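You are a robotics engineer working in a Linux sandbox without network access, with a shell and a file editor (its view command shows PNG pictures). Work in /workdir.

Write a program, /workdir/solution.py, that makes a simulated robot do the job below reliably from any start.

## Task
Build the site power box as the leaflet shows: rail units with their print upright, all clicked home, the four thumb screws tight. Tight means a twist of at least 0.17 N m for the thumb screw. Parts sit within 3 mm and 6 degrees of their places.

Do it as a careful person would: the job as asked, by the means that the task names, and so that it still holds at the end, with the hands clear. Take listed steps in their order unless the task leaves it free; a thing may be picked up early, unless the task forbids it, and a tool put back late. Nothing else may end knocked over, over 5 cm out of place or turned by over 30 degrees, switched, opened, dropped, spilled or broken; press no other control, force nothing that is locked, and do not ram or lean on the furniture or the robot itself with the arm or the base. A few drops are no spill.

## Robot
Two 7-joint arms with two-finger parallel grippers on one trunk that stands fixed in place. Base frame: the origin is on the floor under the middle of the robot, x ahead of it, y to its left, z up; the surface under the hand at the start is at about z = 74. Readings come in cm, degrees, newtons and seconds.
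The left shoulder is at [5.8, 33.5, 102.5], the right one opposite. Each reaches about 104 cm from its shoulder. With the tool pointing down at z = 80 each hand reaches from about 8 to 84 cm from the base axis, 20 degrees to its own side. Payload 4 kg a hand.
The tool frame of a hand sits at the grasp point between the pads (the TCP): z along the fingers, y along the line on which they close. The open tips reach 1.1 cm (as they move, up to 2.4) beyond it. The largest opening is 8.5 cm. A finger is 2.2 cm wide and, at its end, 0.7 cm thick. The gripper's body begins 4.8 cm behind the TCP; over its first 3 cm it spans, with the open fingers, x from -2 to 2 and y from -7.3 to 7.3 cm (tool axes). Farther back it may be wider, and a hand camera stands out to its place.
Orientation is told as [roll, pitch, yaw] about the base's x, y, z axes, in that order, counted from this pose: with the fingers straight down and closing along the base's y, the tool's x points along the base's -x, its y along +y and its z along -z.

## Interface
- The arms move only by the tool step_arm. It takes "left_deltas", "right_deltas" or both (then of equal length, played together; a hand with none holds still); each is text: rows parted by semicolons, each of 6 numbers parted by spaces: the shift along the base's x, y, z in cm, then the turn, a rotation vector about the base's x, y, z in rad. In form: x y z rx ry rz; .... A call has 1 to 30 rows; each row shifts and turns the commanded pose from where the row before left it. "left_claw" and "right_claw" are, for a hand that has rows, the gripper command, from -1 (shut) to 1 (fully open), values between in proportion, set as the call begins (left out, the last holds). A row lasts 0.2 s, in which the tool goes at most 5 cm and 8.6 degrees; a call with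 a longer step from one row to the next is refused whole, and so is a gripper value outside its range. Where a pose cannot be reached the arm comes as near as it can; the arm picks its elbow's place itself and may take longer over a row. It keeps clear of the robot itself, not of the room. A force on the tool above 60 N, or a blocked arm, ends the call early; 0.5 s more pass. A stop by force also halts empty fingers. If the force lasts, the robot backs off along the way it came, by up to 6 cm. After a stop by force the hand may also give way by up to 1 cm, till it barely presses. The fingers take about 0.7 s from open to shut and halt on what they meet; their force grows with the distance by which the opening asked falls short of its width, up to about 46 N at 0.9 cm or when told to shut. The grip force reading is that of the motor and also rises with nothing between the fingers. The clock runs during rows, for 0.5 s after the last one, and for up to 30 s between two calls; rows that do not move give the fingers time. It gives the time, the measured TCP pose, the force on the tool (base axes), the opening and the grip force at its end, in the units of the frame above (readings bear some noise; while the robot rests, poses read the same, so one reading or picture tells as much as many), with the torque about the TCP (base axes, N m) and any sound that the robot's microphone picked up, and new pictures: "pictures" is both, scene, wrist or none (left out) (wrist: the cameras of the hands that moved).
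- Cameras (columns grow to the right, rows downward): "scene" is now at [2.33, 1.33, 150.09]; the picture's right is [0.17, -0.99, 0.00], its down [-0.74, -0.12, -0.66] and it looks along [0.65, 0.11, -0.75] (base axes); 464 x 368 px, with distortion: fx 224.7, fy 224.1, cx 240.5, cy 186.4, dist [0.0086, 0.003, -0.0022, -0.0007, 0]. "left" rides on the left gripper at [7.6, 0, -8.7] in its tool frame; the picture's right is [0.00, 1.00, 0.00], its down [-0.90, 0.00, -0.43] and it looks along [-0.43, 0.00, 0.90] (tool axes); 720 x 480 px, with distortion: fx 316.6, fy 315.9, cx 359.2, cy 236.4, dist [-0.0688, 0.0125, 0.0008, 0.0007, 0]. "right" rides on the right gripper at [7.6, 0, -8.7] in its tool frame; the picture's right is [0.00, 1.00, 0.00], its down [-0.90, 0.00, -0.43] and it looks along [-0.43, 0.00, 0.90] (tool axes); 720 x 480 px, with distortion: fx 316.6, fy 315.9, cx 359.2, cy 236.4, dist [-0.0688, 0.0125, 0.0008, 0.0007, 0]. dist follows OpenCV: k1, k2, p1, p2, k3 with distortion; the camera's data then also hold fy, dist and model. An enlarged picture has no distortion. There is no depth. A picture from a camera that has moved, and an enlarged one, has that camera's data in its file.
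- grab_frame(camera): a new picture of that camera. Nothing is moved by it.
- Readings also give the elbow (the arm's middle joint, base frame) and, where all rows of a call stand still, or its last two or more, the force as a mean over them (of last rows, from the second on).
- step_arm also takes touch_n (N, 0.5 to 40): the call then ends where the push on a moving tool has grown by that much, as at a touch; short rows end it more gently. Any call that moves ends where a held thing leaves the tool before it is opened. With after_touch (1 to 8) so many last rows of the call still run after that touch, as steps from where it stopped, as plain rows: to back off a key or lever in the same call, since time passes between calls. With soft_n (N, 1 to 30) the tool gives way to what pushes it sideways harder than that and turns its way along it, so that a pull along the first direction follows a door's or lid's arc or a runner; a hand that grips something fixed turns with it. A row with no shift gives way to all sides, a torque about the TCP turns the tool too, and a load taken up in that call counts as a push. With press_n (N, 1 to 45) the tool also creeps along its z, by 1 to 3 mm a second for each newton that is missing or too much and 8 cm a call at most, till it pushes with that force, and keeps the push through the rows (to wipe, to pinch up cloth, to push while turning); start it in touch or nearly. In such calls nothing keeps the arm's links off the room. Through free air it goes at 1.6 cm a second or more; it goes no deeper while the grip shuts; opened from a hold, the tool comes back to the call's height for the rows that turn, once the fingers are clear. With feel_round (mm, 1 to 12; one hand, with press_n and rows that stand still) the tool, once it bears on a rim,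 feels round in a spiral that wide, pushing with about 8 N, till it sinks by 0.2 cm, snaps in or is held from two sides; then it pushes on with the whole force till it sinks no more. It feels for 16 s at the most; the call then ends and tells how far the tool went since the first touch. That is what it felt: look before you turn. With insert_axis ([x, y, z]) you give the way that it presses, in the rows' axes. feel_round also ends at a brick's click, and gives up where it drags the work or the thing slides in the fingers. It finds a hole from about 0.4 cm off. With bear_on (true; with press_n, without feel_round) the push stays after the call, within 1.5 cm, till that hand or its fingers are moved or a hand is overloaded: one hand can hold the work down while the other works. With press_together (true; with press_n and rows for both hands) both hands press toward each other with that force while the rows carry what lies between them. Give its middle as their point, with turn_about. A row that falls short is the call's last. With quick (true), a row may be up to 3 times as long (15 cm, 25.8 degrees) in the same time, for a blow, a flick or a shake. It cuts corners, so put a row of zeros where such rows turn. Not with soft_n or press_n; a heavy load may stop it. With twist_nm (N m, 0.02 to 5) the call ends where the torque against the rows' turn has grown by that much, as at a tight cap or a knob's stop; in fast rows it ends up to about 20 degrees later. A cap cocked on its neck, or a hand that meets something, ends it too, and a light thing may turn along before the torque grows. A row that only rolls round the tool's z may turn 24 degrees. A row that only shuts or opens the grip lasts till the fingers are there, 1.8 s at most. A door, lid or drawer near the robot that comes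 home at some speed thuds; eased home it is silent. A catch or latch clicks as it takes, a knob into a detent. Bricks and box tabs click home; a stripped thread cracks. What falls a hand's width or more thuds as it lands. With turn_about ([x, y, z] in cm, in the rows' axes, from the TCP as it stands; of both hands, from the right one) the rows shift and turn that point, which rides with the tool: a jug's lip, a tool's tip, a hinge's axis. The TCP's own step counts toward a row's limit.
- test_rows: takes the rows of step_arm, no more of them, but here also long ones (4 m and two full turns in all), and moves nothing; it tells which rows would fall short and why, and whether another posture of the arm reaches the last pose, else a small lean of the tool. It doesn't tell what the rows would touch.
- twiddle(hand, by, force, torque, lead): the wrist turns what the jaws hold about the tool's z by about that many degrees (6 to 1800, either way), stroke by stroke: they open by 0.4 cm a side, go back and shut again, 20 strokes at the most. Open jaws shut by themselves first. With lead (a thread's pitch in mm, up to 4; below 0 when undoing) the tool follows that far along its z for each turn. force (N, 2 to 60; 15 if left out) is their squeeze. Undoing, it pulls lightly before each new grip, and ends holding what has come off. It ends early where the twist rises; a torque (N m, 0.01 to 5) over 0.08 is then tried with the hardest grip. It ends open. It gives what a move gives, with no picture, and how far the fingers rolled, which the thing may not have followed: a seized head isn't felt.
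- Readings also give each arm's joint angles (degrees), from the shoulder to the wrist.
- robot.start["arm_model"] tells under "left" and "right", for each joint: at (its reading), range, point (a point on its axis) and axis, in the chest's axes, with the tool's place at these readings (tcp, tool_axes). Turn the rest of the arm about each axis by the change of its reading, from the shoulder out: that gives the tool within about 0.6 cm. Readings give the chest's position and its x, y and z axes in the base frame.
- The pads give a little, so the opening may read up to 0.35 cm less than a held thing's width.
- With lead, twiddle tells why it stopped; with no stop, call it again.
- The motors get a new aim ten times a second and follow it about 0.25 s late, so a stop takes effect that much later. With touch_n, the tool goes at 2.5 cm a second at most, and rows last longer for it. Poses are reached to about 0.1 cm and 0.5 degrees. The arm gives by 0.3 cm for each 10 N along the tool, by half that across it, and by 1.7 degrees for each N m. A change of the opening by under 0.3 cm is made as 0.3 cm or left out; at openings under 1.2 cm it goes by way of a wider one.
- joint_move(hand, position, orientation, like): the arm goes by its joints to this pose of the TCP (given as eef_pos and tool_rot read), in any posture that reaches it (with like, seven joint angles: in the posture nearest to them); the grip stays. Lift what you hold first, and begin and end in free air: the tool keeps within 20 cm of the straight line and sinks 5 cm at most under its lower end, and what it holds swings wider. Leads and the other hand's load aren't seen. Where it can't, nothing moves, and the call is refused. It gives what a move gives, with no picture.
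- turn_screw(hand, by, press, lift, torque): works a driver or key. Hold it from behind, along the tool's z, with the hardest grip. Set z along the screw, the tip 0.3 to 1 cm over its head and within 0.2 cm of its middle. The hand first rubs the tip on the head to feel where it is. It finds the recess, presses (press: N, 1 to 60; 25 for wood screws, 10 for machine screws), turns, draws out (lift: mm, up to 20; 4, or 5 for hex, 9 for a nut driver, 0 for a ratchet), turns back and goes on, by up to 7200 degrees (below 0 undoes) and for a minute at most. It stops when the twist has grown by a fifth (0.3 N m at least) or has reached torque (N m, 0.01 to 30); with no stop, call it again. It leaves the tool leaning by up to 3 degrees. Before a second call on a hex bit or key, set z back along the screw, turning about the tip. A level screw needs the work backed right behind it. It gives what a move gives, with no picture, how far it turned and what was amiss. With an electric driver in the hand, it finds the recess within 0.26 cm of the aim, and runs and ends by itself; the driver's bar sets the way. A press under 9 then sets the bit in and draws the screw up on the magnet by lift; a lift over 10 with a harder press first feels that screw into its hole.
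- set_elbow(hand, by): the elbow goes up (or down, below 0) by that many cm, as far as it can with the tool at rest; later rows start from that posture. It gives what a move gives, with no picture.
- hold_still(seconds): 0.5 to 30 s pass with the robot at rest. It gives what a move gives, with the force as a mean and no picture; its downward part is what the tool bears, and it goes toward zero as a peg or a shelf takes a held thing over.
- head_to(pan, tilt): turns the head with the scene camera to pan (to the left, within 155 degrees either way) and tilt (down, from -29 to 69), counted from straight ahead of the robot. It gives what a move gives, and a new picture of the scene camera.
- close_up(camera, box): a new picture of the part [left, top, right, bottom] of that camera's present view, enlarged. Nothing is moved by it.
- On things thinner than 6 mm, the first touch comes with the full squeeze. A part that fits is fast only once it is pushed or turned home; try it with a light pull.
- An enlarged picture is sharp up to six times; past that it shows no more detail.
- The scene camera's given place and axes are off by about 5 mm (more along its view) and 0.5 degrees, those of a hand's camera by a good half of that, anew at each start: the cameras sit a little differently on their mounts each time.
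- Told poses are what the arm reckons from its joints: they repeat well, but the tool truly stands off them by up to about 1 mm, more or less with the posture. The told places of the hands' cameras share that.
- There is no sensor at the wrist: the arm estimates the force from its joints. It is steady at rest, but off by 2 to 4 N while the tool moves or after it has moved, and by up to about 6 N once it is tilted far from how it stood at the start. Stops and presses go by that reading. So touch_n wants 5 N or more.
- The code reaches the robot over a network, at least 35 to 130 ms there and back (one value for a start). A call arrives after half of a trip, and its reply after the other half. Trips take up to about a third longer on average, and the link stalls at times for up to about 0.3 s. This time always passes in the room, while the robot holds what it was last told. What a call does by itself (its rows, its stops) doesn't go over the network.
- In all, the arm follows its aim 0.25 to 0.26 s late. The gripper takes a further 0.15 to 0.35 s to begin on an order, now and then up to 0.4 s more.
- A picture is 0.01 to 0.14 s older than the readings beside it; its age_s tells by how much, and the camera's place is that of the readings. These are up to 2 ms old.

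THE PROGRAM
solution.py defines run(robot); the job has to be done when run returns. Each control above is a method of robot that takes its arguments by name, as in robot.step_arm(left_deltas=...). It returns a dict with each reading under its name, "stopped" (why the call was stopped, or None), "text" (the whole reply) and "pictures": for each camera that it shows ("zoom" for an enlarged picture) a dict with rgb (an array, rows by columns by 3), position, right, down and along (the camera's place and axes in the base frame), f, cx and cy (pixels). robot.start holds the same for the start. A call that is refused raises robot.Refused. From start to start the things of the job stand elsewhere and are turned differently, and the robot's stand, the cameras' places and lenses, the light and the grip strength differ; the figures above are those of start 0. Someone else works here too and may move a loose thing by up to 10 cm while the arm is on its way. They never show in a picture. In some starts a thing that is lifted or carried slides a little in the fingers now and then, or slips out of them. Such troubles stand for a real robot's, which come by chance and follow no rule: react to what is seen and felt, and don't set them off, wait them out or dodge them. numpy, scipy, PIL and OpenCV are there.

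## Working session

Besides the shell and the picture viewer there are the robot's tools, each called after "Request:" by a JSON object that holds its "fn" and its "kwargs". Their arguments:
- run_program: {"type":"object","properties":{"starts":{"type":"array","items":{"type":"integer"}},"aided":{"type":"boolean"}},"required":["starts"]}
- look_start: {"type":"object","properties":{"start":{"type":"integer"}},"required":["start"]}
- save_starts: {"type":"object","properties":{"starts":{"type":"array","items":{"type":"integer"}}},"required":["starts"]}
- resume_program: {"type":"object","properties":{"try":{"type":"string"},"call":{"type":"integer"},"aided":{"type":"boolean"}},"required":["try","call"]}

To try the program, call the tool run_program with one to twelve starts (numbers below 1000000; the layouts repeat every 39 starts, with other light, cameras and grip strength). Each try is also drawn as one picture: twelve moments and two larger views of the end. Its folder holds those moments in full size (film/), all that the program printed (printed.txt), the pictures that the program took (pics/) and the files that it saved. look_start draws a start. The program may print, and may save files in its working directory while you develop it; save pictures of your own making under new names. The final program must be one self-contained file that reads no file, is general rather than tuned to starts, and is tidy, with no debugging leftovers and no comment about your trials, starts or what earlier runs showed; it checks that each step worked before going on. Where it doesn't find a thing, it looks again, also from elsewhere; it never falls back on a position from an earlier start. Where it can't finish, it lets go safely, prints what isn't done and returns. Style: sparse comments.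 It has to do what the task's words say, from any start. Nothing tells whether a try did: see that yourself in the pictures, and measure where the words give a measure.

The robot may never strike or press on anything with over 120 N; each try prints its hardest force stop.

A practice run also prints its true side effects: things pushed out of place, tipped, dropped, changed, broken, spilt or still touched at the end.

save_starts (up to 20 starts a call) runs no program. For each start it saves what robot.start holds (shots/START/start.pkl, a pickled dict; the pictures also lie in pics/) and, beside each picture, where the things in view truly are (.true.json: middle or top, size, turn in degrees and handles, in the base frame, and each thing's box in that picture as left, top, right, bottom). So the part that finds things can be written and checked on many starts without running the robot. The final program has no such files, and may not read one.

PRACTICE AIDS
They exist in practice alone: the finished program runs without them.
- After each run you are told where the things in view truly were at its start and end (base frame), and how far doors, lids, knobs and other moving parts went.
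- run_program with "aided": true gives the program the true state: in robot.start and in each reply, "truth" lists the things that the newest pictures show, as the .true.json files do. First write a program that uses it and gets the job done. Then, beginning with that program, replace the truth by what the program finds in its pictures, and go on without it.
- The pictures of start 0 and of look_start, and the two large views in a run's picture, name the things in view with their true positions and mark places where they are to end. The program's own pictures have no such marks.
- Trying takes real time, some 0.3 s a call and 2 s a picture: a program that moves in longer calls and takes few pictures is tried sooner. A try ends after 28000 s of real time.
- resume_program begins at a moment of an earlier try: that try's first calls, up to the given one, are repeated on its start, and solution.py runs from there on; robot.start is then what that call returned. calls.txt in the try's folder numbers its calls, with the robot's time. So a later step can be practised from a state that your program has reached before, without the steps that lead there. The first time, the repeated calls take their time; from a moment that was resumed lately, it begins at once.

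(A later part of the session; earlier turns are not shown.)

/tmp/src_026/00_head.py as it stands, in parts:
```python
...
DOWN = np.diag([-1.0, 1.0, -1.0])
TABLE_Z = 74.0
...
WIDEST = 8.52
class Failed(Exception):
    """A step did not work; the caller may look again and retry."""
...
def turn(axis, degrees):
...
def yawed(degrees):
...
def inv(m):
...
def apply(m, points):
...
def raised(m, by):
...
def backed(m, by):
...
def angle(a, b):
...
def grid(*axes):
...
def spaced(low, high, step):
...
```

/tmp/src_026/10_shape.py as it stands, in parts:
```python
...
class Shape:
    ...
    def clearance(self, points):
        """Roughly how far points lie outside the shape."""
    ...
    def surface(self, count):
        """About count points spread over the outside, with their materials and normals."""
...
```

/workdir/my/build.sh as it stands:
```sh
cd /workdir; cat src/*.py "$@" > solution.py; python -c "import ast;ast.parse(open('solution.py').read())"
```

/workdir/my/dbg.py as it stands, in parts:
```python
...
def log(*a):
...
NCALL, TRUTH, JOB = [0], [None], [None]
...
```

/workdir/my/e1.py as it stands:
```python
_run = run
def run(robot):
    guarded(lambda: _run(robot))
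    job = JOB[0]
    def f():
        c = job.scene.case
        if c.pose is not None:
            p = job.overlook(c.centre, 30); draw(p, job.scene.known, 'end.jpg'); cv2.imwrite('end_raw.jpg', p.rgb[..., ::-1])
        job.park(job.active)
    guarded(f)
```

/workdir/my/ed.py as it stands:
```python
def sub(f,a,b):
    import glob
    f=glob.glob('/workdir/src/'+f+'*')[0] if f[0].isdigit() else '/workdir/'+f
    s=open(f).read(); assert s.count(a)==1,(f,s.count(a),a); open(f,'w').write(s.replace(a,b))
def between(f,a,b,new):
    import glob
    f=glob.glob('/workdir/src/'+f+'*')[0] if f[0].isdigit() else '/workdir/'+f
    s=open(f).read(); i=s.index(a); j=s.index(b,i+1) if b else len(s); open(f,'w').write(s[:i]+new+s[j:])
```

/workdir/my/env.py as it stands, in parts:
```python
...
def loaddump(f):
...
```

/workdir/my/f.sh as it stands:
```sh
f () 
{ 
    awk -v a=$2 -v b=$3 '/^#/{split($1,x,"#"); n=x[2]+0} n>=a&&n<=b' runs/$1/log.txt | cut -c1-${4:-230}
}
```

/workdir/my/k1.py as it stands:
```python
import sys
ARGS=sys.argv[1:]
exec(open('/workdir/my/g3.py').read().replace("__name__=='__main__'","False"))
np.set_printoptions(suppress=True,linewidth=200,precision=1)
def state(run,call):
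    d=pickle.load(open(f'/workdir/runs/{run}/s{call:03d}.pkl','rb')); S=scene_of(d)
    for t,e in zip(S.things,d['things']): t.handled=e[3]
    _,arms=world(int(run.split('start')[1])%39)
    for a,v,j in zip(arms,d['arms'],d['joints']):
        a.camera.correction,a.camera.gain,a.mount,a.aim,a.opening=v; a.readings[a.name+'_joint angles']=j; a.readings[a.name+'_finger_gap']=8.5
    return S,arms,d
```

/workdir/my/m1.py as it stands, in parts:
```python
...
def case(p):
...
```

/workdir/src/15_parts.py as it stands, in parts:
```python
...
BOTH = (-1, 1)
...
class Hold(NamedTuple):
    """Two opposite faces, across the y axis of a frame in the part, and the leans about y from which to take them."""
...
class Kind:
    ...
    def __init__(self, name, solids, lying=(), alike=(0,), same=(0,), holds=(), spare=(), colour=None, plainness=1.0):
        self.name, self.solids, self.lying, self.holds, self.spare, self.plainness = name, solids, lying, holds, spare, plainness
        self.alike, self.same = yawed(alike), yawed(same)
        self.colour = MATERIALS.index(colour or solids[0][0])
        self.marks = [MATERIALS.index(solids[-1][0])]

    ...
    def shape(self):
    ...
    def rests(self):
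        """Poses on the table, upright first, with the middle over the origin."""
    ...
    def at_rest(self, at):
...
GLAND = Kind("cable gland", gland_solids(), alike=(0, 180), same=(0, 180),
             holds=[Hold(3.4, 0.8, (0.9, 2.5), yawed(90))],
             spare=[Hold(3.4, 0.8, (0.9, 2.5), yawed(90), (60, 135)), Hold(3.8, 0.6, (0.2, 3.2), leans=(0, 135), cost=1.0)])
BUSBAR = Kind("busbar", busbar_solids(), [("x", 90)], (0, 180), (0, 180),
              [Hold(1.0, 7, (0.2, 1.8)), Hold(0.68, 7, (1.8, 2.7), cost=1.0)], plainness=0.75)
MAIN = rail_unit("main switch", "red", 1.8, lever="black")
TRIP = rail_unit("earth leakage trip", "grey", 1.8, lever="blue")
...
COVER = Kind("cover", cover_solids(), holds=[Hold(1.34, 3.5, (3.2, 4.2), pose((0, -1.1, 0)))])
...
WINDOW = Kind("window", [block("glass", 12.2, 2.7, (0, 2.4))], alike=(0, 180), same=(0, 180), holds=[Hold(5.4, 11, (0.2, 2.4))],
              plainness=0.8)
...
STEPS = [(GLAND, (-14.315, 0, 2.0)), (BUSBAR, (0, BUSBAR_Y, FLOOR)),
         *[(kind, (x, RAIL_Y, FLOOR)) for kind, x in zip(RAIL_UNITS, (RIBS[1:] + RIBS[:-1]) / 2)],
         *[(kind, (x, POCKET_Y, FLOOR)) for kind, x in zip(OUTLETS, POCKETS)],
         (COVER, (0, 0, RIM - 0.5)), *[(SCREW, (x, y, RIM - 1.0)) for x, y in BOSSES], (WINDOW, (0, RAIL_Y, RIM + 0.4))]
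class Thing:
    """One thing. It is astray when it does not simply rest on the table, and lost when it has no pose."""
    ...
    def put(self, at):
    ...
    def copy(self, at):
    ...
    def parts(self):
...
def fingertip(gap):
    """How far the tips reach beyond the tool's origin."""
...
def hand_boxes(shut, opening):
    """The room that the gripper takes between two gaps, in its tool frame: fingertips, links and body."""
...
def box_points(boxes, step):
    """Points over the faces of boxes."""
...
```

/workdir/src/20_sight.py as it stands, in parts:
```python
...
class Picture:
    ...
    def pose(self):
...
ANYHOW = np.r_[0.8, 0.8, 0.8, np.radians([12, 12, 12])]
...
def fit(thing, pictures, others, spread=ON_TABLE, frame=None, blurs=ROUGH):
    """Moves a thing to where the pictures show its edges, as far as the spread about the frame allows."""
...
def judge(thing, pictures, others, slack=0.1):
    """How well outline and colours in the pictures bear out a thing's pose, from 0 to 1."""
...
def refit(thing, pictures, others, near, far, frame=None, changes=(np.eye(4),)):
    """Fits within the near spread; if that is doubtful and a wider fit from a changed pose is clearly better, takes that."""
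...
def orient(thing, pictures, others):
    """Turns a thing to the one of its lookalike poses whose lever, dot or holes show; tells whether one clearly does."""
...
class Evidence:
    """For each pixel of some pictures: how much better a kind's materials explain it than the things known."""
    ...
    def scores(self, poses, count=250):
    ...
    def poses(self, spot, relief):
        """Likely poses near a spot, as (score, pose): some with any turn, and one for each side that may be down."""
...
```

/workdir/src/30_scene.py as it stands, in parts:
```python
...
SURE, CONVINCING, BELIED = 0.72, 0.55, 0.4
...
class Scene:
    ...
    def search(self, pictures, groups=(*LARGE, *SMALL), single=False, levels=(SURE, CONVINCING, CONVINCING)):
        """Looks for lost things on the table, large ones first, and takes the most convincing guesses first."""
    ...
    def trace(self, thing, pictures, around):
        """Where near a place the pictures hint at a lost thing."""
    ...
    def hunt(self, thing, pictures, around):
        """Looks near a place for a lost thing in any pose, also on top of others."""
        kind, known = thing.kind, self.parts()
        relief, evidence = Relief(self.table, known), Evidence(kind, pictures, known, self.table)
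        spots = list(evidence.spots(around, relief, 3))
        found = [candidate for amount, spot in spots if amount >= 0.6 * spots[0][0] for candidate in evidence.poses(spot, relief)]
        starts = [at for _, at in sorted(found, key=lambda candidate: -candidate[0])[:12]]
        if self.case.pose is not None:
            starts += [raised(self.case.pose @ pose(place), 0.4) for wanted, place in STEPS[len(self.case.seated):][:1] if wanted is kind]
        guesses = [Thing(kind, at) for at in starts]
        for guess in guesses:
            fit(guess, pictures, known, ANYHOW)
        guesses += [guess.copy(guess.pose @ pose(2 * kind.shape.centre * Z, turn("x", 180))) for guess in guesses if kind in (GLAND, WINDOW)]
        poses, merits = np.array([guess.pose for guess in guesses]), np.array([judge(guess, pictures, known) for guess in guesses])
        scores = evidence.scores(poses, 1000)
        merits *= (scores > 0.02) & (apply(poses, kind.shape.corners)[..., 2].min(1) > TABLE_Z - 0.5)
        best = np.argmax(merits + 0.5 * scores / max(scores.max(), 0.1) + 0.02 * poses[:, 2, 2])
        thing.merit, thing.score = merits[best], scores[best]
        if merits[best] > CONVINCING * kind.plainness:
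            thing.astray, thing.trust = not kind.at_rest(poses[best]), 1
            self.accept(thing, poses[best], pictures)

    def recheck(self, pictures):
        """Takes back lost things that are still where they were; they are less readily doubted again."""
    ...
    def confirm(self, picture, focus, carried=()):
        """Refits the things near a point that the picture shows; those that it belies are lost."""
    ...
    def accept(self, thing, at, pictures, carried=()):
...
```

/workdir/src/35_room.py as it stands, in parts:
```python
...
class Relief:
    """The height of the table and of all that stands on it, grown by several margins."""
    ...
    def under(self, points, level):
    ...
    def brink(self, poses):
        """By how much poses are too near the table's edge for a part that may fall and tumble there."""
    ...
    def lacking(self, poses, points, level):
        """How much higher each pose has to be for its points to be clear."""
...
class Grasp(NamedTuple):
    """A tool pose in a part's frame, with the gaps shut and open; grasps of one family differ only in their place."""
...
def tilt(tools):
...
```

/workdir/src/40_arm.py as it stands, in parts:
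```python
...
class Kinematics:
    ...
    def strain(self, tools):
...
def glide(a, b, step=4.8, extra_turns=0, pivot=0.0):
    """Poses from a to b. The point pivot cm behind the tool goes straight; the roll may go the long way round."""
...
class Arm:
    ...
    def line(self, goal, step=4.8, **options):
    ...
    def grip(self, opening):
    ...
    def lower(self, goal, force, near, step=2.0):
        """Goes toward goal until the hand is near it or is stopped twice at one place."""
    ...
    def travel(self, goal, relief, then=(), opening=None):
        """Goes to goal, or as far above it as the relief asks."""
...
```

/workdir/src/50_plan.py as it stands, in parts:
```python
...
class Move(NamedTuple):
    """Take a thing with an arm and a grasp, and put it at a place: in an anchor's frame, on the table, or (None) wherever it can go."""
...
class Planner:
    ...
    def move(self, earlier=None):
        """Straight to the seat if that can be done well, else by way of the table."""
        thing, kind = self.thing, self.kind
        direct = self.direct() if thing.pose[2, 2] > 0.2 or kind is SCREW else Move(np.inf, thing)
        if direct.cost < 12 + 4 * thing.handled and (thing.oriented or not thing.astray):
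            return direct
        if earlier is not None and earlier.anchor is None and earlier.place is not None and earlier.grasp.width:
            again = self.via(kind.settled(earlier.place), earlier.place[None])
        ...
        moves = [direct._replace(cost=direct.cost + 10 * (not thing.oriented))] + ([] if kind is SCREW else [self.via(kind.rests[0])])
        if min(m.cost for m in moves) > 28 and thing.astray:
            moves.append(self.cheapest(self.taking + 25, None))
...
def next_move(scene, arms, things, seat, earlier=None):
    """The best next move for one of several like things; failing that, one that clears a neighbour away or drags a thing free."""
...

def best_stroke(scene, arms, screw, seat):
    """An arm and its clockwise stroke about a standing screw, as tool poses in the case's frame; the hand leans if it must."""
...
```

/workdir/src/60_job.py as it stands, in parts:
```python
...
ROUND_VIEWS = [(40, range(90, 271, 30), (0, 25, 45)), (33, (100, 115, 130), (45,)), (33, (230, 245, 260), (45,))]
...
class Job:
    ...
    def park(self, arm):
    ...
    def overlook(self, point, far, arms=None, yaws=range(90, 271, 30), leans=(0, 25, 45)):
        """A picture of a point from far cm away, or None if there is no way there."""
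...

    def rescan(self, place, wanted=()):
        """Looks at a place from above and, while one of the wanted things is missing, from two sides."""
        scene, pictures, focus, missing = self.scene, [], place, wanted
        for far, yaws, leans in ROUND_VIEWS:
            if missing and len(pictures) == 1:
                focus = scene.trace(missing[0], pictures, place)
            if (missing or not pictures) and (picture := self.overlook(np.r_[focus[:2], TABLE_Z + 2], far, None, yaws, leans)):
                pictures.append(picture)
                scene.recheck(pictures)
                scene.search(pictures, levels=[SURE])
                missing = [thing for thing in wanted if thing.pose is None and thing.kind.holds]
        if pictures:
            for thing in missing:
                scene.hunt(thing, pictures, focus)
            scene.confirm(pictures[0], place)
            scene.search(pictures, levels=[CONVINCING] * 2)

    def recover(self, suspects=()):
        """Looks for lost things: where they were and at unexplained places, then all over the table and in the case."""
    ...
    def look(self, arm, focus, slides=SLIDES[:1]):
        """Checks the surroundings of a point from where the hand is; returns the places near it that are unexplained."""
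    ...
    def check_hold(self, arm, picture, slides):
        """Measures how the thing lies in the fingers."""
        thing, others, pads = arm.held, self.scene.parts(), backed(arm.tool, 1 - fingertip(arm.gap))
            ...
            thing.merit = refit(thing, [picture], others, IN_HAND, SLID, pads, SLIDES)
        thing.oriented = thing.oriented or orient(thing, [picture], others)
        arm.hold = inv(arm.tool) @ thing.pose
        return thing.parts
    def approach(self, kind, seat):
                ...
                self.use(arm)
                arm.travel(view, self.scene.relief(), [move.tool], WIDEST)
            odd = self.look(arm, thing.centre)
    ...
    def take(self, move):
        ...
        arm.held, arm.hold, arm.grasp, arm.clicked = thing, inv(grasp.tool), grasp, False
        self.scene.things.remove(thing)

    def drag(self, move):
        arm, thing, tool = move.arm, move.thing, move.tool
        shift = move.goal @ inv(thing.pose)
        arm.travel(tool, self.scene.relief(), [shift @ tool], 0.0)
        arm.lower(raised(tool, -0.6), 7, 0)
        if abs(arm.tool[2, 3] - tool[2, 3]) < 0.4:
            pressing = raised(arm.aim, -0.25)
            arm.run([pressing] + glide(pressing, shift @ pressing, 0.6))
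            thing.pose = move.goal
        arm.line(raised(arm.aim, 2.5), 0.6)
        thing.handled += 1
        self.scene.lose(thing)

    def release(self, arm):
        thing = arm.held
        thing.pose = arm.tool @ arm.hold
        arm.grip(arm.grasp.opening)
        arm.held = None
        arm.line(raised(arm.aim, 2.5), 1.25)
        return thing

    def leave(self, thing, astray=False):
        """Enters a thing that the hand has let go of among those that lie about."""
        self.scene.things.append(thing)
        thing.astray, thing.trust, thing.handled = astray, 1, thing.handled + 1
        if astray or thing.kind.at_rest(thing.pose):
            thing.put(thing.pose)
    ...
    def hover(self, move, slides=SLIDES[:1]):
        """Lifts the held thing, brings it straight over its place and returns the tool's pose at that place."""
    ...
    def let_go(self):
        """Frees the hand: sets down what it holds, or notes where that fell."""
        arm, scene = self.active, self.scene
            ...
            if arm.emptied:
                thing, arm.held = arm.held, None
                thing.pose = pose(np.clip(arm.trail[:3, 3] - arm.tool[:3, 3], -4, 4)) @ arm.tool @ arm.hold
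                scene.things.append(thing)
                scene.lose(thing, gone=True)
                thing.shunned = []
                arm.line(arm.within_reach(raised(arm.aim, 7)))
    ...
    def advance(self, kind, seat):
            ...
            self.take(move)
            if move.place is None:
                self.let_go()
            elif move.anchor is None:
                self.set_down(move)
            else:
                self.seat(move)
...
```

View /workdir/my/m.png

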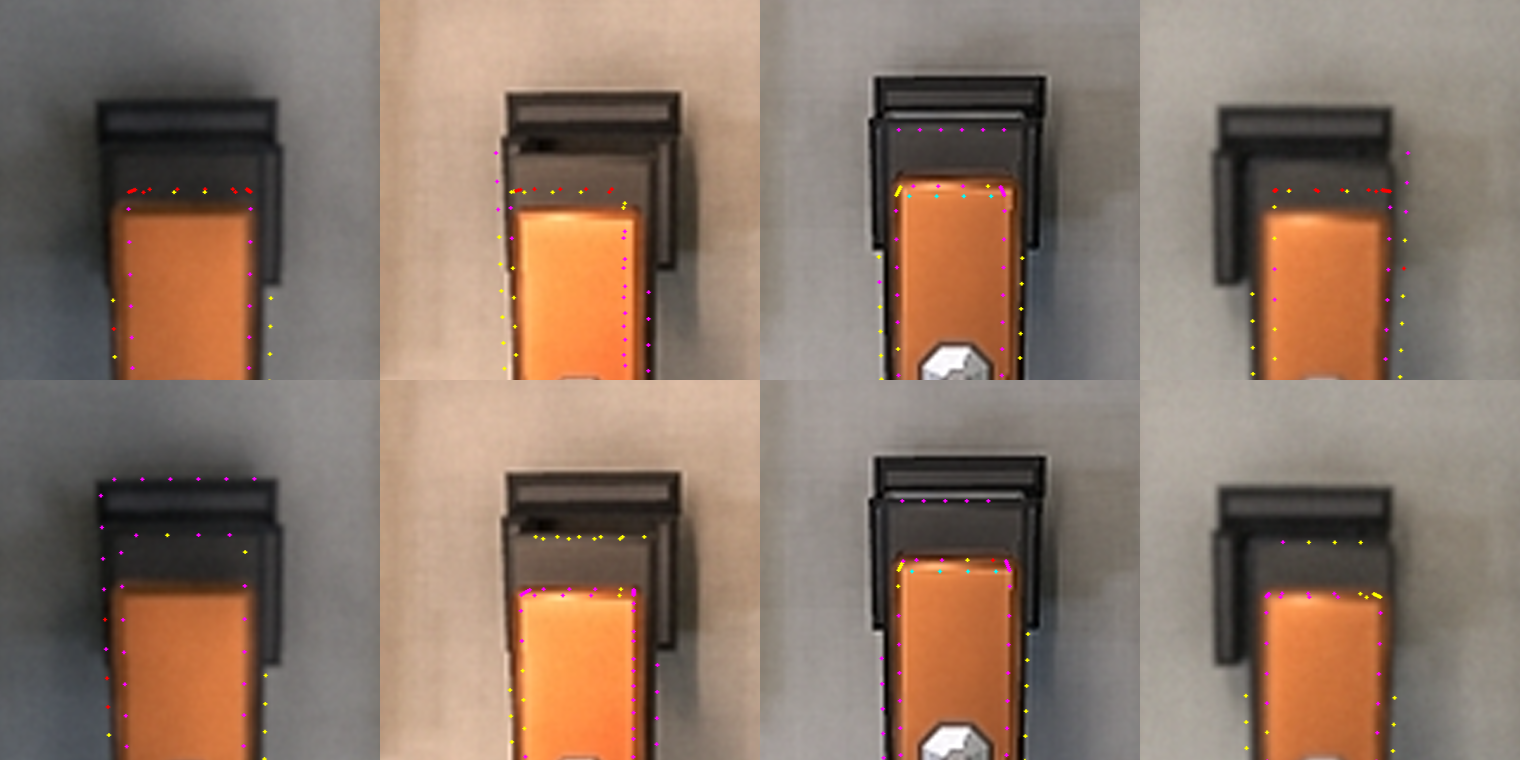

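```bash
cd /workdir && cp -r src /tmp/src_029 && cat > /tmp/e.py <<'EOF'
from ed import *
sub('60','arm.travel(view, self.scene.relief(), [move.tool], WIDEST)','arm.travel(view, self.scene.relief(), glide(view, move.tool), WIDEST)')
# window
sub('60','''        thing.oriented = thing.oriented or orient(thing, [picture], others)
''','''        if thing.kind is WINDOW and thing.merit < BELIED:
            thing.pose = arm.tool @ arm.hold
        thing.oriented = thing.oriented or orient(thing, [picture], others)
''')
sub('60','''        """Measures how the thing lies in the fingers."""''','''        """Measures how the thing lies in the fingers; the clear window shows only against the table."""''')
sub('60','''        self.scene.things.remove(thing)

    def drag''','''        self.scene.things.remove(thing)
        if thing.kind is WINDOW:
            self.look(arm, thing.centre)

    def hand_over(self, giver):
        """Passes a busbar that is held edgeways to the other hand, which can stand it up."""
        taker = next(arm for arm in self.arms if arm is not giver)
        place, grasp = meeting(self.scene, giver, taker)
        self.hover(Move(0, giver.held, giver, giver.grasp, place))
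        tool = giver.tool @ giver.hold @ grasp.tool
        try:
            taker.travel(backed(tool, 6), self.scene.relief(), [tool], grasp.opening)
            if taker.lower(tool, 12, 0.3):
                taker.grip(0.0)
            if abs(taker.gap - grasp.width) > 0.3:
                taker.grip(grasp.opening)
                taker.line(backed(tool, 6))
                raise Failed("the busbar could not be handed over")
        except Failed:
            self.park(taker)
            raise
        taker.held, taker.hold, taker.grasp = giver.held, inv(grasp.tool), grasp
        giver.held, self.active = None, taker
        giver.grip(giver.grasp.opening)
        giver.line(backed(giver.aim, 8))
        self.park(giver)

    def drag''')
sub('60','''            if move.place is None:
                self.let_go()
''','''            if move.place is None:
                if kind is BUSBAR and move.grasp.width > 2:
                    self.hand_over(move.arm)
                self.let_go()
''')
sub('15','''[Hold(1.0, 7, (0.2, 1.8)), Hold(0.68, 7, (1.8, 2.7), cost=1.0)], plainness=0.75)''',
'''[Hold(1.0, 7, (0.2, 1.8)), Hold(0.68, 7, (1.8, 2.7), cost=1.0)],
              [Hold(2.75, 7, (-0.4, 0.4), pose((0, 0, 1.35), turn("x", 90 * k)), (0, 0), 2.0) for k in BOTH], plainness=0.75)''')
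sub('50','''> 28 and thing.astray:''','''> 28 and (thing.astray or kind is BUSBAR):''')
sub('50','''def best_stroke(''','''def meeting(scene, giver, taker):
    """Where a busbar held edgeways is handed over, with each hand leaning to its own side, and the taker's grasp."""
    relief, held_at, choices = scene.relief(), inv(giver.hold)[0, 3], []
    turns = pose(rotation=(turn("z", [0, 25, -25, 180, 155, 205])[:, None] @ turn("x", [45, -45])).reshape(-1, 3, 3))
    places = (pose(grid(spaced(45, 70, 5), spaced(-15, 15, 5), [TABLE_Z + 13]))[:, None] @ turns).reshape(-1, 4, 4)
    for flip in (0, 180):
        tips = pose((held_at - np.copysign(5.8, held_at), 0, 0.6), turn("z", flip) @ DOWN)
        grasp, costs = Grasp(backed(tips, fingertip(1.0)), 1.0, 2.6, 0.0, -1), relief.brink(places) / 4
        for arm, tools in ((giver, places @ inv(giver.hold)), (taker, places @ grasp.tool)):
            fine = (tools[:, 1, 2] * arm.kinematics.side < 0) & (tilt(tools) < 60) & (relief.lacking(tools, arm.bulk, 3) < 0)
            costs = costs + np.where(fine, arm.kinematics.strain(tools), np.inf)
        choices.append((costs.min(), places[costs.argmin()], grasp))
    cost, place, grasp = min(choices, key=lambda choice: choice[0])
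    if not np.isfinite(cost):
        raise Failed("the hands cannot meet")
    return place, grasp


def best_stroke(''')
# three views for fallen things
between('60','''    def rescan(''','''    def recover(''','''    def rescan(self, place, wanted=()):
        """Looks at a place from above and, if one of the wanted things is missing or may have fallen, from two sides."""
        scene, pictures, focus, unsure = self.scene, [], place, wanted
        for far, yaws, leans in ROUND_VIEWS:
            if unsure and len(pictures) == 1:
                focus = scene.trace(unsure[0], pictures, place) if unsure[0].pose is None else unsure[0].centre
            if (unsure or not pictures) and (picture := self.overlook(np.r_[focus[:2], TABLE_Z + 2], far, None, yaws, leans)):
                pictures.append(picture)
                scene.recheck(pictures)
                scene.search(pictures, levels=[SURE])
                unsure = [thing for thing in wanted if thing.kind.holds and (thing.pose is None or thing.former is None)]
        if pictures:
            for thing in unsure:
                scene.hunt(thing, pictures, focus)
            scene.confirm(pictures[0], place)
            scene.search(pictures, levels=[CONVINCING] * 2)

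''')
sub('30','''        """Looks near a place for a lost thing in any pose, also on top of others."""
        kind, known = thing.kind, self.parts()
''','''        """Looks near a place for a thing in any pose, also on top of others; a pose that it has yields only to a clearly better one."""
        kind, known, least = thing.kind, self.parts(thing), CONVINCING * thing.kind.plainness
        if thing.pose is not None:
            around, least = thing.centre, self.refit(thing, pictures, known) + 0.1
            thing.put(thing.pose)
''')
sub('30','''[:12]]
''','''[:12]] + [thing.pose] * (thing.pose is not None)
''')
sub('30','''        thing.merit, thing.score = merits[best], scores[best]
        if merits[best] > CONVINCING * kind.plainness:''','''        thing.merit, thing.score = merits[best], least
        if merits[best] > least:''')
EOF
PYTHONPATH=/workdir/my python /tmp/e.py; cat > /tmp/c4.py <<'EOF'
exec(open('/workdir/my/k1.py').read())
pics=[loaddump(f'/workdir/runs/029_start186/p{c:03d}.pkl')[0] for c in (50,52,54)]
S,arms,d=state('029_start186',54)
t=next(t for t in S.things if t.kind is BUSBAR)
S.hunt(t,pics[:2],t.centre); print(t.merit,t.score,t.astray,t.pose.round(2).tolist(),t.centre)
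m=next_move(S,arms,[t],pose(STEPS[1][1])); print(m.cost,m.arm.name,m.grasp.width,tilt(m.tool),m.place is None,m.anchor)
# lying
for xy,h in (((50,-20),30),((60,25),100),((63.4,-3.3),90)):
    t.astray=xy[0]>63; t.pose=pose((*xy,0.6*t.astray+1.0*t.astray),turn('z',h))@BUSBAR.rests[1]
    try:
        m=next_move(S,arms,[t],pose(STEPS[1][1])); print(m.cost,m.thing.kind.name,m.arm.name,m.grasp.width,tilt(m.tool),m.place is None,m.grasp.tool[:3,3])
        g=m.arm; k=next(a for a in arms if a is not g); g.held,g.hold,g.grasp=t,inv(m.grasp.tool),m.grasp; g.readings[g.name+'_finger_gap']=2.7; g.opening=0
        S.things.remove(t); pl,gr=meeting(S,g,k); S.things.append(t); g.held=None
        A,B=pl@m.grasp.tool,pl@gr.tool
        print('  ',pl[:3,3],A[:3,2],A[:3,0],B[:3,2],B[:3,0],g.kinematics.strain(A),k.kinematics.strain(B))
        from scipy.spatial import cKDTree
        pa,pb=[apply(T,box_points(sum(hand_boxes(w,w+1.2),[]),.4)) for T,w in ((A,2.7),(B,1.2))]; print('   clear',cKDTree(pa).query(pb)[0].min())
    except Failed as e: print(e)
EOF
python /tmp/c4.py
```

```text
0.868615026034448 0.9628828063821425 False [[-0.24, -0.0, 0.97, 45.44], [0.97, -0.0, 0.24, -7.73], [0.0, 1.0, 0.0, 74.5], [0.0, 0.0, 0.0, 1.0]] [46.7 -7.4 74.5]
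32.58052228164551 right 2.75 0.0 True None
31.817845959575692 busbar right 2.75 0.0 True [0.  2.6 1.4]
   [ 60. -15.  87.] [ 0.   0.7 -0.7] [-1.  0.  0.] [-0.  -0.7 -0.7] [ 1. -0.  0.] 0.05975229418205226 0.04000000000000001
   clear 2.0235921739380003
29.968276484263853 busbar left 2.75 0.0 True [0.  2.  1.4]
   [60. 15. 87.] [ 0.  -0.7 -0.7] [-1.  0.  0.] [ 0.   0.7 -0.7] [ 1. -0. -0.] 0.05431805399594247 0.04000000000000001
   clear 1.8340337815499845
29.968276484263853 busbar right 2.75 0.0 True [0.  2.  1.4]
   [ 60. -15.  87.] [ 0.   0.7 -0.7] [ 1. -0.  0.] [-0.  -0.7 -0.7] [ 1. -0.  0.] 0.04000000000000001 0.04000000000000001
   clear 1.8340337815499845
```

```bash
cd /workdir && cat > /tmp/c5.py <<'EOF'
exec(open('/workdir/my/k1.py').read())
pics=[loaddump(f'/workdir/runs/029_start186/p{c:03d}.pkl')[0] for c in (50,52,54)]
S,arms,d=state('029_start186',54)
t=next(t for t in S.things if t.kind is BUSBAR); kind=BUSBAR
for pictures in (pics[:2],):
    known=S.parts(t); relief, evidence = Relief(S.table, known), Evidence(kind, pictures, known, S.table)
    spots = list(evidence.spots(t.centre, relief, 3))
    found = [c for amount, spot in spots if amount >= 0.6 * spots[0][0] for c in evidence.poses(spot, relief)]
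    starts = [at for _, at in sorted(found, key=lambda c: -c[0])[:12]]
    G=[Thing(kind,a) for a in starts+[t.pose]]
    for g in G: fit(g,pictures,known,ANYHOW)
    for g in G+[t]:
        pts=apply(g.pose,kind.shape.surface(250)[0]); cl=np.min([s.clearance(apply(inv(a),pts)) for s,a in known],0)
        print('%.2f %.2f'%(judge(g,pictures,known),evidence.scores(g.pose[None],1000)[0]),g.centre,g.pose[2,:3].round(2).tolist(),(cl<-.3).sum(),(cl<-.15).sum(), '%.2f'%judge(g,pictures,known,0.04))
print([p.eye for p in pics])
EOF
python /tmp/c5.py
```

```text
0.87 1.36 [47.  -7.4 75.3] [0.09, -0.98, 0.18] 0 0 0.87
0.87 1.25 [47.  -7.4 75.3] [-0.09, 0.98, 0.18] 0 0 0.87
0.87 1.36 [47.  -7.4 75.3] [0.09, -0.98, 0.18] 0 0 0.87
0.87 1.36 [47.  -7.4 75.3] [0.09, -0.98, 0.18] 0 0 0.87
0.87 1.24 [47.  -7.4 75.3] [-0.09, 0.98, 0.18] 0 0 0.87
0.87 1.25 [47.  -7.4 75.3] [-0.09, 0.98, 0.19] 0 0 0.87
0.86 0.72 [46.5 -7.5 75. ] [-0.01, -0.23, -0.97] 0 0 0.86
0.39 0.54 [48.1 -7.8 75.9] [0.0, 0.1, 0.99] 7 9 0.39
0.31 0.28 [48.4 -9.1 81.2] [0.95, 0.32, 0.05] 0 0 0.30
0.48 0.24 [48.5 -9.3 81. ] [-0.96, -0.18, -0.19] 0 0 0.46
0.87 1.24 [47.  -7.4 75.3] [-0.09, 0.98, 0.18] 0 0 0.87
0.82 1.14 [46.8 -7.4 74.5] [0.0, 1.0, 0.0] 4 6 0.82
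[array([ 54.6, -13.8, 115.4]), array([ 54.5,   2.6, 114.8]), array([ 53. , -10.8, 115.4])]
```

```bash
cd /workdir && cat > /tmp/e.py <<'EOF'
from ed import *
between('30','''    def hunt(''','''    def recheck(''','''    def hunt(self, thing, pictures, around):
        """Looks near a place for a thing in any pose, also on top of others; a free pose that it has yields only to a clearly better one."""
        kind, known = thing.kind, self.parts(thing)
        relief, evidence = Relief(self.table, known), Evidence(kind, pictures, known, self.table)
        spots = list(evidence.spots(around if thing.pose is None else thing.centre, relief, 3))
        found = [candidate for amount, spot in spots if amount >= 0.6 * spots[0][0] for candidate in evidence.poses(spot, relief)]
        starts = [at for _, at in sorted(found, key=lambda candidate: -candidate[0])[:12]]
        if self.case.pose is not None:
            starts += [raised(self.case.pose @ pose(place), 0.4) for wanted, place in STEPS[len(self.case.seated):][:1] if wanted is kind]
        guesses = [Thing(kind, at) for at in starts]
        for guess in guesses:
            fit(guess, pictures, known, ANYHOW)
        guesses += [guess.copy(guess.pose @ pose(2 * kind.shape.centre * Z, turn("x", 180))) for guess in guesses if kind in (GLAND, WINDOW)]
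        favour = [0.02 * guess.pose[2, 2] for guess in guesses]
        if thing.pose is not None:
            self.refit(thing, pictures, known)
            points = apply(thing.pose, kind.shape.surface(250)[0])
            guesses, favour = guesses + [thing], favour + [0.12 * (np.mean(relief.under(points, 0) - points[:, 2] > 0.5) < 0.03)]
        poses, merits = np.array([guess.pose for guess in guesses]), np.array([judge(guess, pictures, known) for guess in guesses])
        scores = evidence.scores(poses, 1000)
        merits *= (scores > 0.02) & (apply(poses, kind.shape.corners)[..., 2].min(1) > TABLE_Z - 0.5)
        best = np.argmax(merits + 0.5 * scores / max(scores.max(), 0.1) + favour)
        thing.merit, thing.score = merits[best], merits[-1]
        if merits[best] > CONVINCING * kind.plainness:
            thing.astray, thing.trust = not kind.at_rest(poses[best]), 1
            thing.oriented = thing.oriented and angle(poses[best], poses[-1]) < 30 or len(kind.alike) <= len(kind.same)
            self.accept(thing, poses[best], pictures)

''')
EOF
PYTHONPATH=/workdir/my python /tmp/e.py && python /tmp/c4.py | head -3; grep -n "len(kind.alike)\|len(thing.kind.alike)" src/*.py
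```

```text
0.868615026034448 0.8628828063821425 True [[-0.26, -0.2, 0.95, 45.7], [0.96, 0.04, 0.27, -7.72], [-0.09, 0.98, 0.18, 75.08], [0.0, 0.0, 0.0, 1.0]] [47.  -7.4 75.3]
31.047893447128182 right 2.75 11.58945981205882 True None
31.817845959575692 busbar right 2.75 0.0 True [0.  2.6 1.4]
src/15_parts.py:194:        self.kind, self.pose, self.seated, self.oriented = kind, at, [], len(kind.alike) <= len(kind.same)
src/20_sight.py:230:    if len(thing.kind.alike) <= len(thing.kind.same):
src/30_scene.py:145:            thing.oriented = thing.oriented and angle(poses[best], poses[-1]) < 30 or len(kind.alike) <= len(kind.same)
src/30_scene.py:195:        thing.oriented = len(thing.kind.alike) <= len(thing.kind.same)
```

```bash
cd /workdir && cat > /tmp/e.py <<'EOF'
from ed import *
sub('30','''            thing.astray, thing.trust = not kind.at_rest(poses[best]), 1
            thing.oriented = thing.oriented and angle(poses[best], poses[-1]) < 30 or len(kind.alike) <= len(kind.same)
''','''            thing.astray, thing.oriented, thing.trust = not kind.at_rest(poses[best]), kind.unmarked, 1
''')
sub('30','thing.oriented = len(thing.kind.alike) <= len(thing.kind.same)','thing.oriented = thing.kind.unmarked')
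sub('20','if len(thing.kind.alike) <= len(thing.kind.same):','if thing.kind.unmarked:')
sub('15','kind, at, [], len(kind.alike) <= len(kind.same)','kind, at, [], kind.unmarked')
sub('15','self.alike, self.same = yawed(alike), yawed(same)','self.alike, self.same, self.unmarked = yawed(alike), yawed(same), len(alike) <= len(same)')
EOF
PYTHONPATH=/workdir/my python /tmp/e.py; cat > my/inj2.py <<'EOF'
RNG, ARMED, KNOCKED, ODDS = np.random.default_rng(int(time.time() * 1000) % 100000), [False], [False], 0.25
_free, _take2 = Arm.free, Job.take
def take(self, move):
    _take2(self, move)
    kind = move.thing.kind
    ARMED[0] = RNG.random() < (1.0 if kind is BUSBAR and not KNOCKED[0] else 0.6 if kind in (COVER, WINDOW, GLAND) and move.thing.handled == 0 else ODDS)
    KNOCKED[0] |= kind is BUSBAR
Job.take = take
def free(self, path, opening=None):
    if ARMED[0] and self.held and len(path) > 3:
        ARMED[0] = False
        k = int(RNG.integers(1, len(path)))
        log("NOTE INJECT %d/%d" % (k, len(path)), self.held.kind.name[:5], path[k][:3, 3].round())
        self.run(path[:k]); self.run((path[k:] + path[-1:] * 4)[:4], opening=min(WIDEST, self.gap + 1.5))
        self.line(raised(self.aim, 6)); self.grip(0.0)
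        raise Failed("injected drop %d" % NCALL[0])
    return _free(self, path, opening)
Arm.free = free
EOF
bash my/build.sh my/dbg.py my/e1.py my/inj2.py; python -c "print([s%39 for s in (235,236,237,239,241,242,244,245)])"
```

```text
[1, 2, 3, 5, 7, 8, 10, 11]
```

```bash
cd /workdir && . my/f.sh; f 029_start194 769 797 190 | grep -v "^==" | cut -c1-190; f 029_start201 652 676 170 | grep -v "^==" | cut -c1-170
```

```text
#769 1592s step_ Rdeltas=12 Rclaw=1.0 | [ 35.92 -47.96 104.94] t0 F[ 1. -0. -2.] g8.53  
#770 1596s step_ Ldeltas=17 Lclaw=1.0 | [84.4   2.92 86.17] t30 F[-2. -0.  1.] g8.53  
  look v771 odd [] thumb  0.92 d0.08o 
NOTE DRAG thumb screw left t30 [85.3  -1.07 75.1 ] t90 h48 -> [83.8  -3.67 75.1 ] t90 h48
#772 1607s step_ Ldeltas=3 Lclaw=-1.0 | [85.81  2.13 81.41] t30 F[ 1.  0. -1.] g0.00  
#773 1609s step_ Ldeltas=2 touch_n=7 | [85.81  2.15 78.13] t30 F[ 1. -1.  2.] g0.00 STOP  2 : touch 
#774 1610s step_ Ldeltas=1 touch_n=7 | [85.83  2.18 78.12] t30 F[-0. -1.  4.] g0.00  
#775 1612s step_ Ldeltas=7 | [84.33 -0.34 77.62] t30 F[ 1. -1.  2.] g0.00  
#776 1614s step_ Ldeltas=5 | [84.31 -0.33 80.09] t30 F[-1. -1. -0.] g0.00  
NOTE lost@776 thumb 0.92
#777 1616s step_ Ldeltas=8 Lclaw=1.0 | [ 73.45   4.58 103.58] t25 F[ 1. -1.  1.] g8.53  
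NOTE back@778 thumb 0.56
#779 1628s step_ Ldeltas=14 Lclaw=1.0 | [ 35.96  48.06 104.99] t0 F[-0.  0.  2.] g8.53  
#780 1633s step_ Rdeltas=17 Rclaw=1.0 | [84.48 -2.46 86.04] t30 F[ 0.  1. -2.] g8.53  
  look v781 odd [] thumb  0.96 d0.09o 
NOTE DRAG thumb screw right t30 [85.43 -3.35 75.1 ] t90 h52 -> [83.92 -5.95 75.1 ] t90 h52
#782 1643s step_ Rdeltas=2 Rclaw=-1.0 | [85.78 -1.84 81.55] t30 F[ 2.  1. -1.] g0.00  
#783 1645s step_ Rdeltas=2 touch_n=7 | [85.81 -1.83 78.16] t30 F[-1. -1.  3.] g0.00  
#784 1647s step_ Rdeltas=6 | [84.21 -4.41 77.54] t30 F[2. 1. 0.] g0.00  
#785 1649s step_ Rdeltas=5 | [84.28 -4.39 80.04] t30 F[ 1.  1. -1.] g0.00  
NOTE lost@785 thumb 0.96
#786 1651s step_ Rdeltas=8 Rclaw=1.0 | [ 73.47 -11.05 103.53] t25 F[ 2.  0. -2.] g8.47  
NOTE search@787 thumb:0.84[86 -2 75]
#788 1662s step_ Rdeltas=6 Rclaw=1.0 | [84.29 -2.83 86.08] t30 F[ 2.  1. -2.] g8.47  
  look v789 odd [] thumb  0.93 d0.35o 
NOTE DRAG thumb screw right t30 [85.58 -3.42 74.26] t72 h54 -> [85.57 -6.42 74.26] t72 h54
#790 1672s step_ Rdeltas=3 Rclaw=-1.0 | [85.86 -1.85 81.43] t30 F[ 1. -0. -3.] g0.00  
#791 1674s step_ Rdeltas=2 touch_n=7 | [85.87 -1.74 78.37] t30 F[ 0. -0.  3.] g0.00  
#792 1675s step_ Rdeltas=6 | [85.84 -4.78 77.75] t30 F[ 1.  0. -2.] g0.00  
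#793 1677s step_ Rdeltas=5 | [85.84 -4.79 80.27] t30 F[ 0.  1. -2.] g0.00  
NOTE lost@793 thumb 0.93
#794 1679s step_ Rdeltas=8 Rclaw=1.0 | [ 75.01 -11.54 103.7 ] t25 F[ 2.  2. -1.] g8.53  
NOTE search@795 thumb:0.76[87 -2 75]
#796 1684s step_ Rdeltas=7 Rclaw=1.0 | [85.94 -3.32 85.01] t33 F[ 0.  1. -1.] g8.53  
  look v797 odd [] thumb  0.91 d0.02o 
TAKE thumb screw right cost 10.5 w2.2 tilt 33/33 [85.67 -3.46 74.26] t72 h47  -> [68.04 16.23 74.26] t72 h79
#652 1424s step_ Ldeltas=2 Lclaw=-1.0 | [76.37  7.36 84.36] t8 F[ 1.  2. -1.] g0.00  
#653 1428s step_ Ldeltas=4 touch_n=7 | [76.49  7.37 78.67] t7 F[0. 1. 0.] g0.00 STOP  4 : touch 
#654 1429s step_ Ldeltas=1 touch_n=7 | [76.48  7.38 78.67] t7 F[1. 2. 3.] g0.00  
#655 1431s step_ Ldeltas=7 | [77.85  9.98 78.  ] t7 F[ 1. -0. -1.] g0.00  
#656 1432s step_ Ldeltas=5 | [77.86 10.01 80.51] t7 F[ 1.  1. -2.] g0.00  
NOTE lost@656 thumb 0.91
#657 1435s step_ Ldeltas=8 Lclaw=1.0 | [ 65.39  10.09 103.59] t25 F[ 0.  1. -1.] g8.47  
NOTE search@658 thumb:0.73[78  8 75]
#659 1446s step_ Ldeltas=6 Lclaw=1.0 | [75.64  8.45 87.14] t15 F[-1.  2. -0.] g8.47  
  look v660 odd [] case 0.68 d0.10o ; thumb  0.90 d0.05o 
NOTE DRAG thumb screw left t15 [79.4   7.83 74.26] t72 h169 -> [80.84 10.47 74.26] t72 h169
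#661 1457s step_ Ldeltas=2 Lclaw=-1.0 | [76.34  8.48 82.74] t15 F[-1. -0. -0.] g0.00  
#662 1459s step_ Ldeltas=3 touch_n=7 | [76.4   8.42 78.95] t15 F[-3.  1.  4.] g0.00  
#663 1461s step_ Ldeltas=6 | [77.78 11.1  78.4 ] t15 F[-1.  0. -0.] g0.00  
#664 1463s step_ Ldeltas=5 | [77.78 11.08 80.92] t15 F[-0.  2. -1.] g0.00  
NOTE lost@664 thumb 0.90
#665 1465s step_ Ldeltas=8 Lclaw=1.0 | [ 65.73  10.89 103.67] t25 F[-2.  0. -1.] g8.51  
NOTE search@666 thumb:0.76[78  8 75]
#667 1474s step_ Ldeltas=6 Lclaw=1.0 | [77.31  8.35 84.42] t15 F[1. 2. 0.] g8.51  
  look v668 odd [] thumb  0.93 d0.07o 
TAKE thumb screw left cost 8.6 w4.0 tilt 15/15 [79.59  7.2  75.1 ] t90 h134  -> [79.14 14.25 75.1 ] t90 h135
#669 1481s step_ Ldeltas=2 Lclaw=0.2 | [78.01  8.57 81.74] t15 F[-1.  1. -0.] g5.13  
#670 1483s step_ Ldeltas=3 touch_n=12 | [78.07  8.62 76.63] t15 F[ 0.  0. -1.] g5.13  
#671 1485s step_ Ldeltas=1 Lclaw=-1.0 | [78.07  8.61 76.64] t15 F[ 0.  0. -1.] g2.70 STOP  1 : the held thing left the tool; the commanded pose is now the measured one 
#672 1486s step_ Ldeltas=2 | [78.05  8.63 78.17] t15 F[-0. -1.  0.] g2.17  
FAILED the left arm was interrupted: None
NOTE lost@672 thumb 0.93
#673 1487s step_ Ldeltas=2 | [78.03  8.67 85.2 ] t15 F[-1.  0. -1.] g2.17  
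#674 1490s step_ Ldeltas=6 Lclaw=1.0 | [ 66.77   1.93 103.7 ] t25 F[ 0.  2. -0.] g8.51  
NOTE search@675 thumb:0.69[85  9 75]
#676 1500s step_ Ldeltas=9 Lclaw=1.0 | [82.26 11.74 86.6 ] t23 F[-0.  1. -1.] g8.51  
  look v677 odd [] thumb  0.93 d0.52o 
TAKE thumb screw left cost 3.2 w2.2 tilt 42/30 [85.73  7.37 74.26] t72 h125  -> seat
```

```bash
cd /workdir && cat > /tmp/e.py <<'EOF'
from ed import *
sub('60','''        """Frees the hand: sets down what it holds, or notes where that fell."""''','''        """Frees the hand: sets down what it holds, also if that has turned in the fingers, or notes where it fell."""''')
sub('60','''                thing, arm.held = arm.held, None
''','''                thing, arm.held = arm.held, None
                if arm.gap > 0.4:
                    arm.lower(raised(arm.aim, TABLE_Z - arm.aim[2, 3]), 10, 0)
                    arm.grip(min(arm.gap + 1, WIDEST))
''')
EOF
PYTHONPATH=/workdir/my python /tmp/e.py; bash my/build.sh my/dbg.py my/e1.py my/inj2.py
```

```text
(no output)
```

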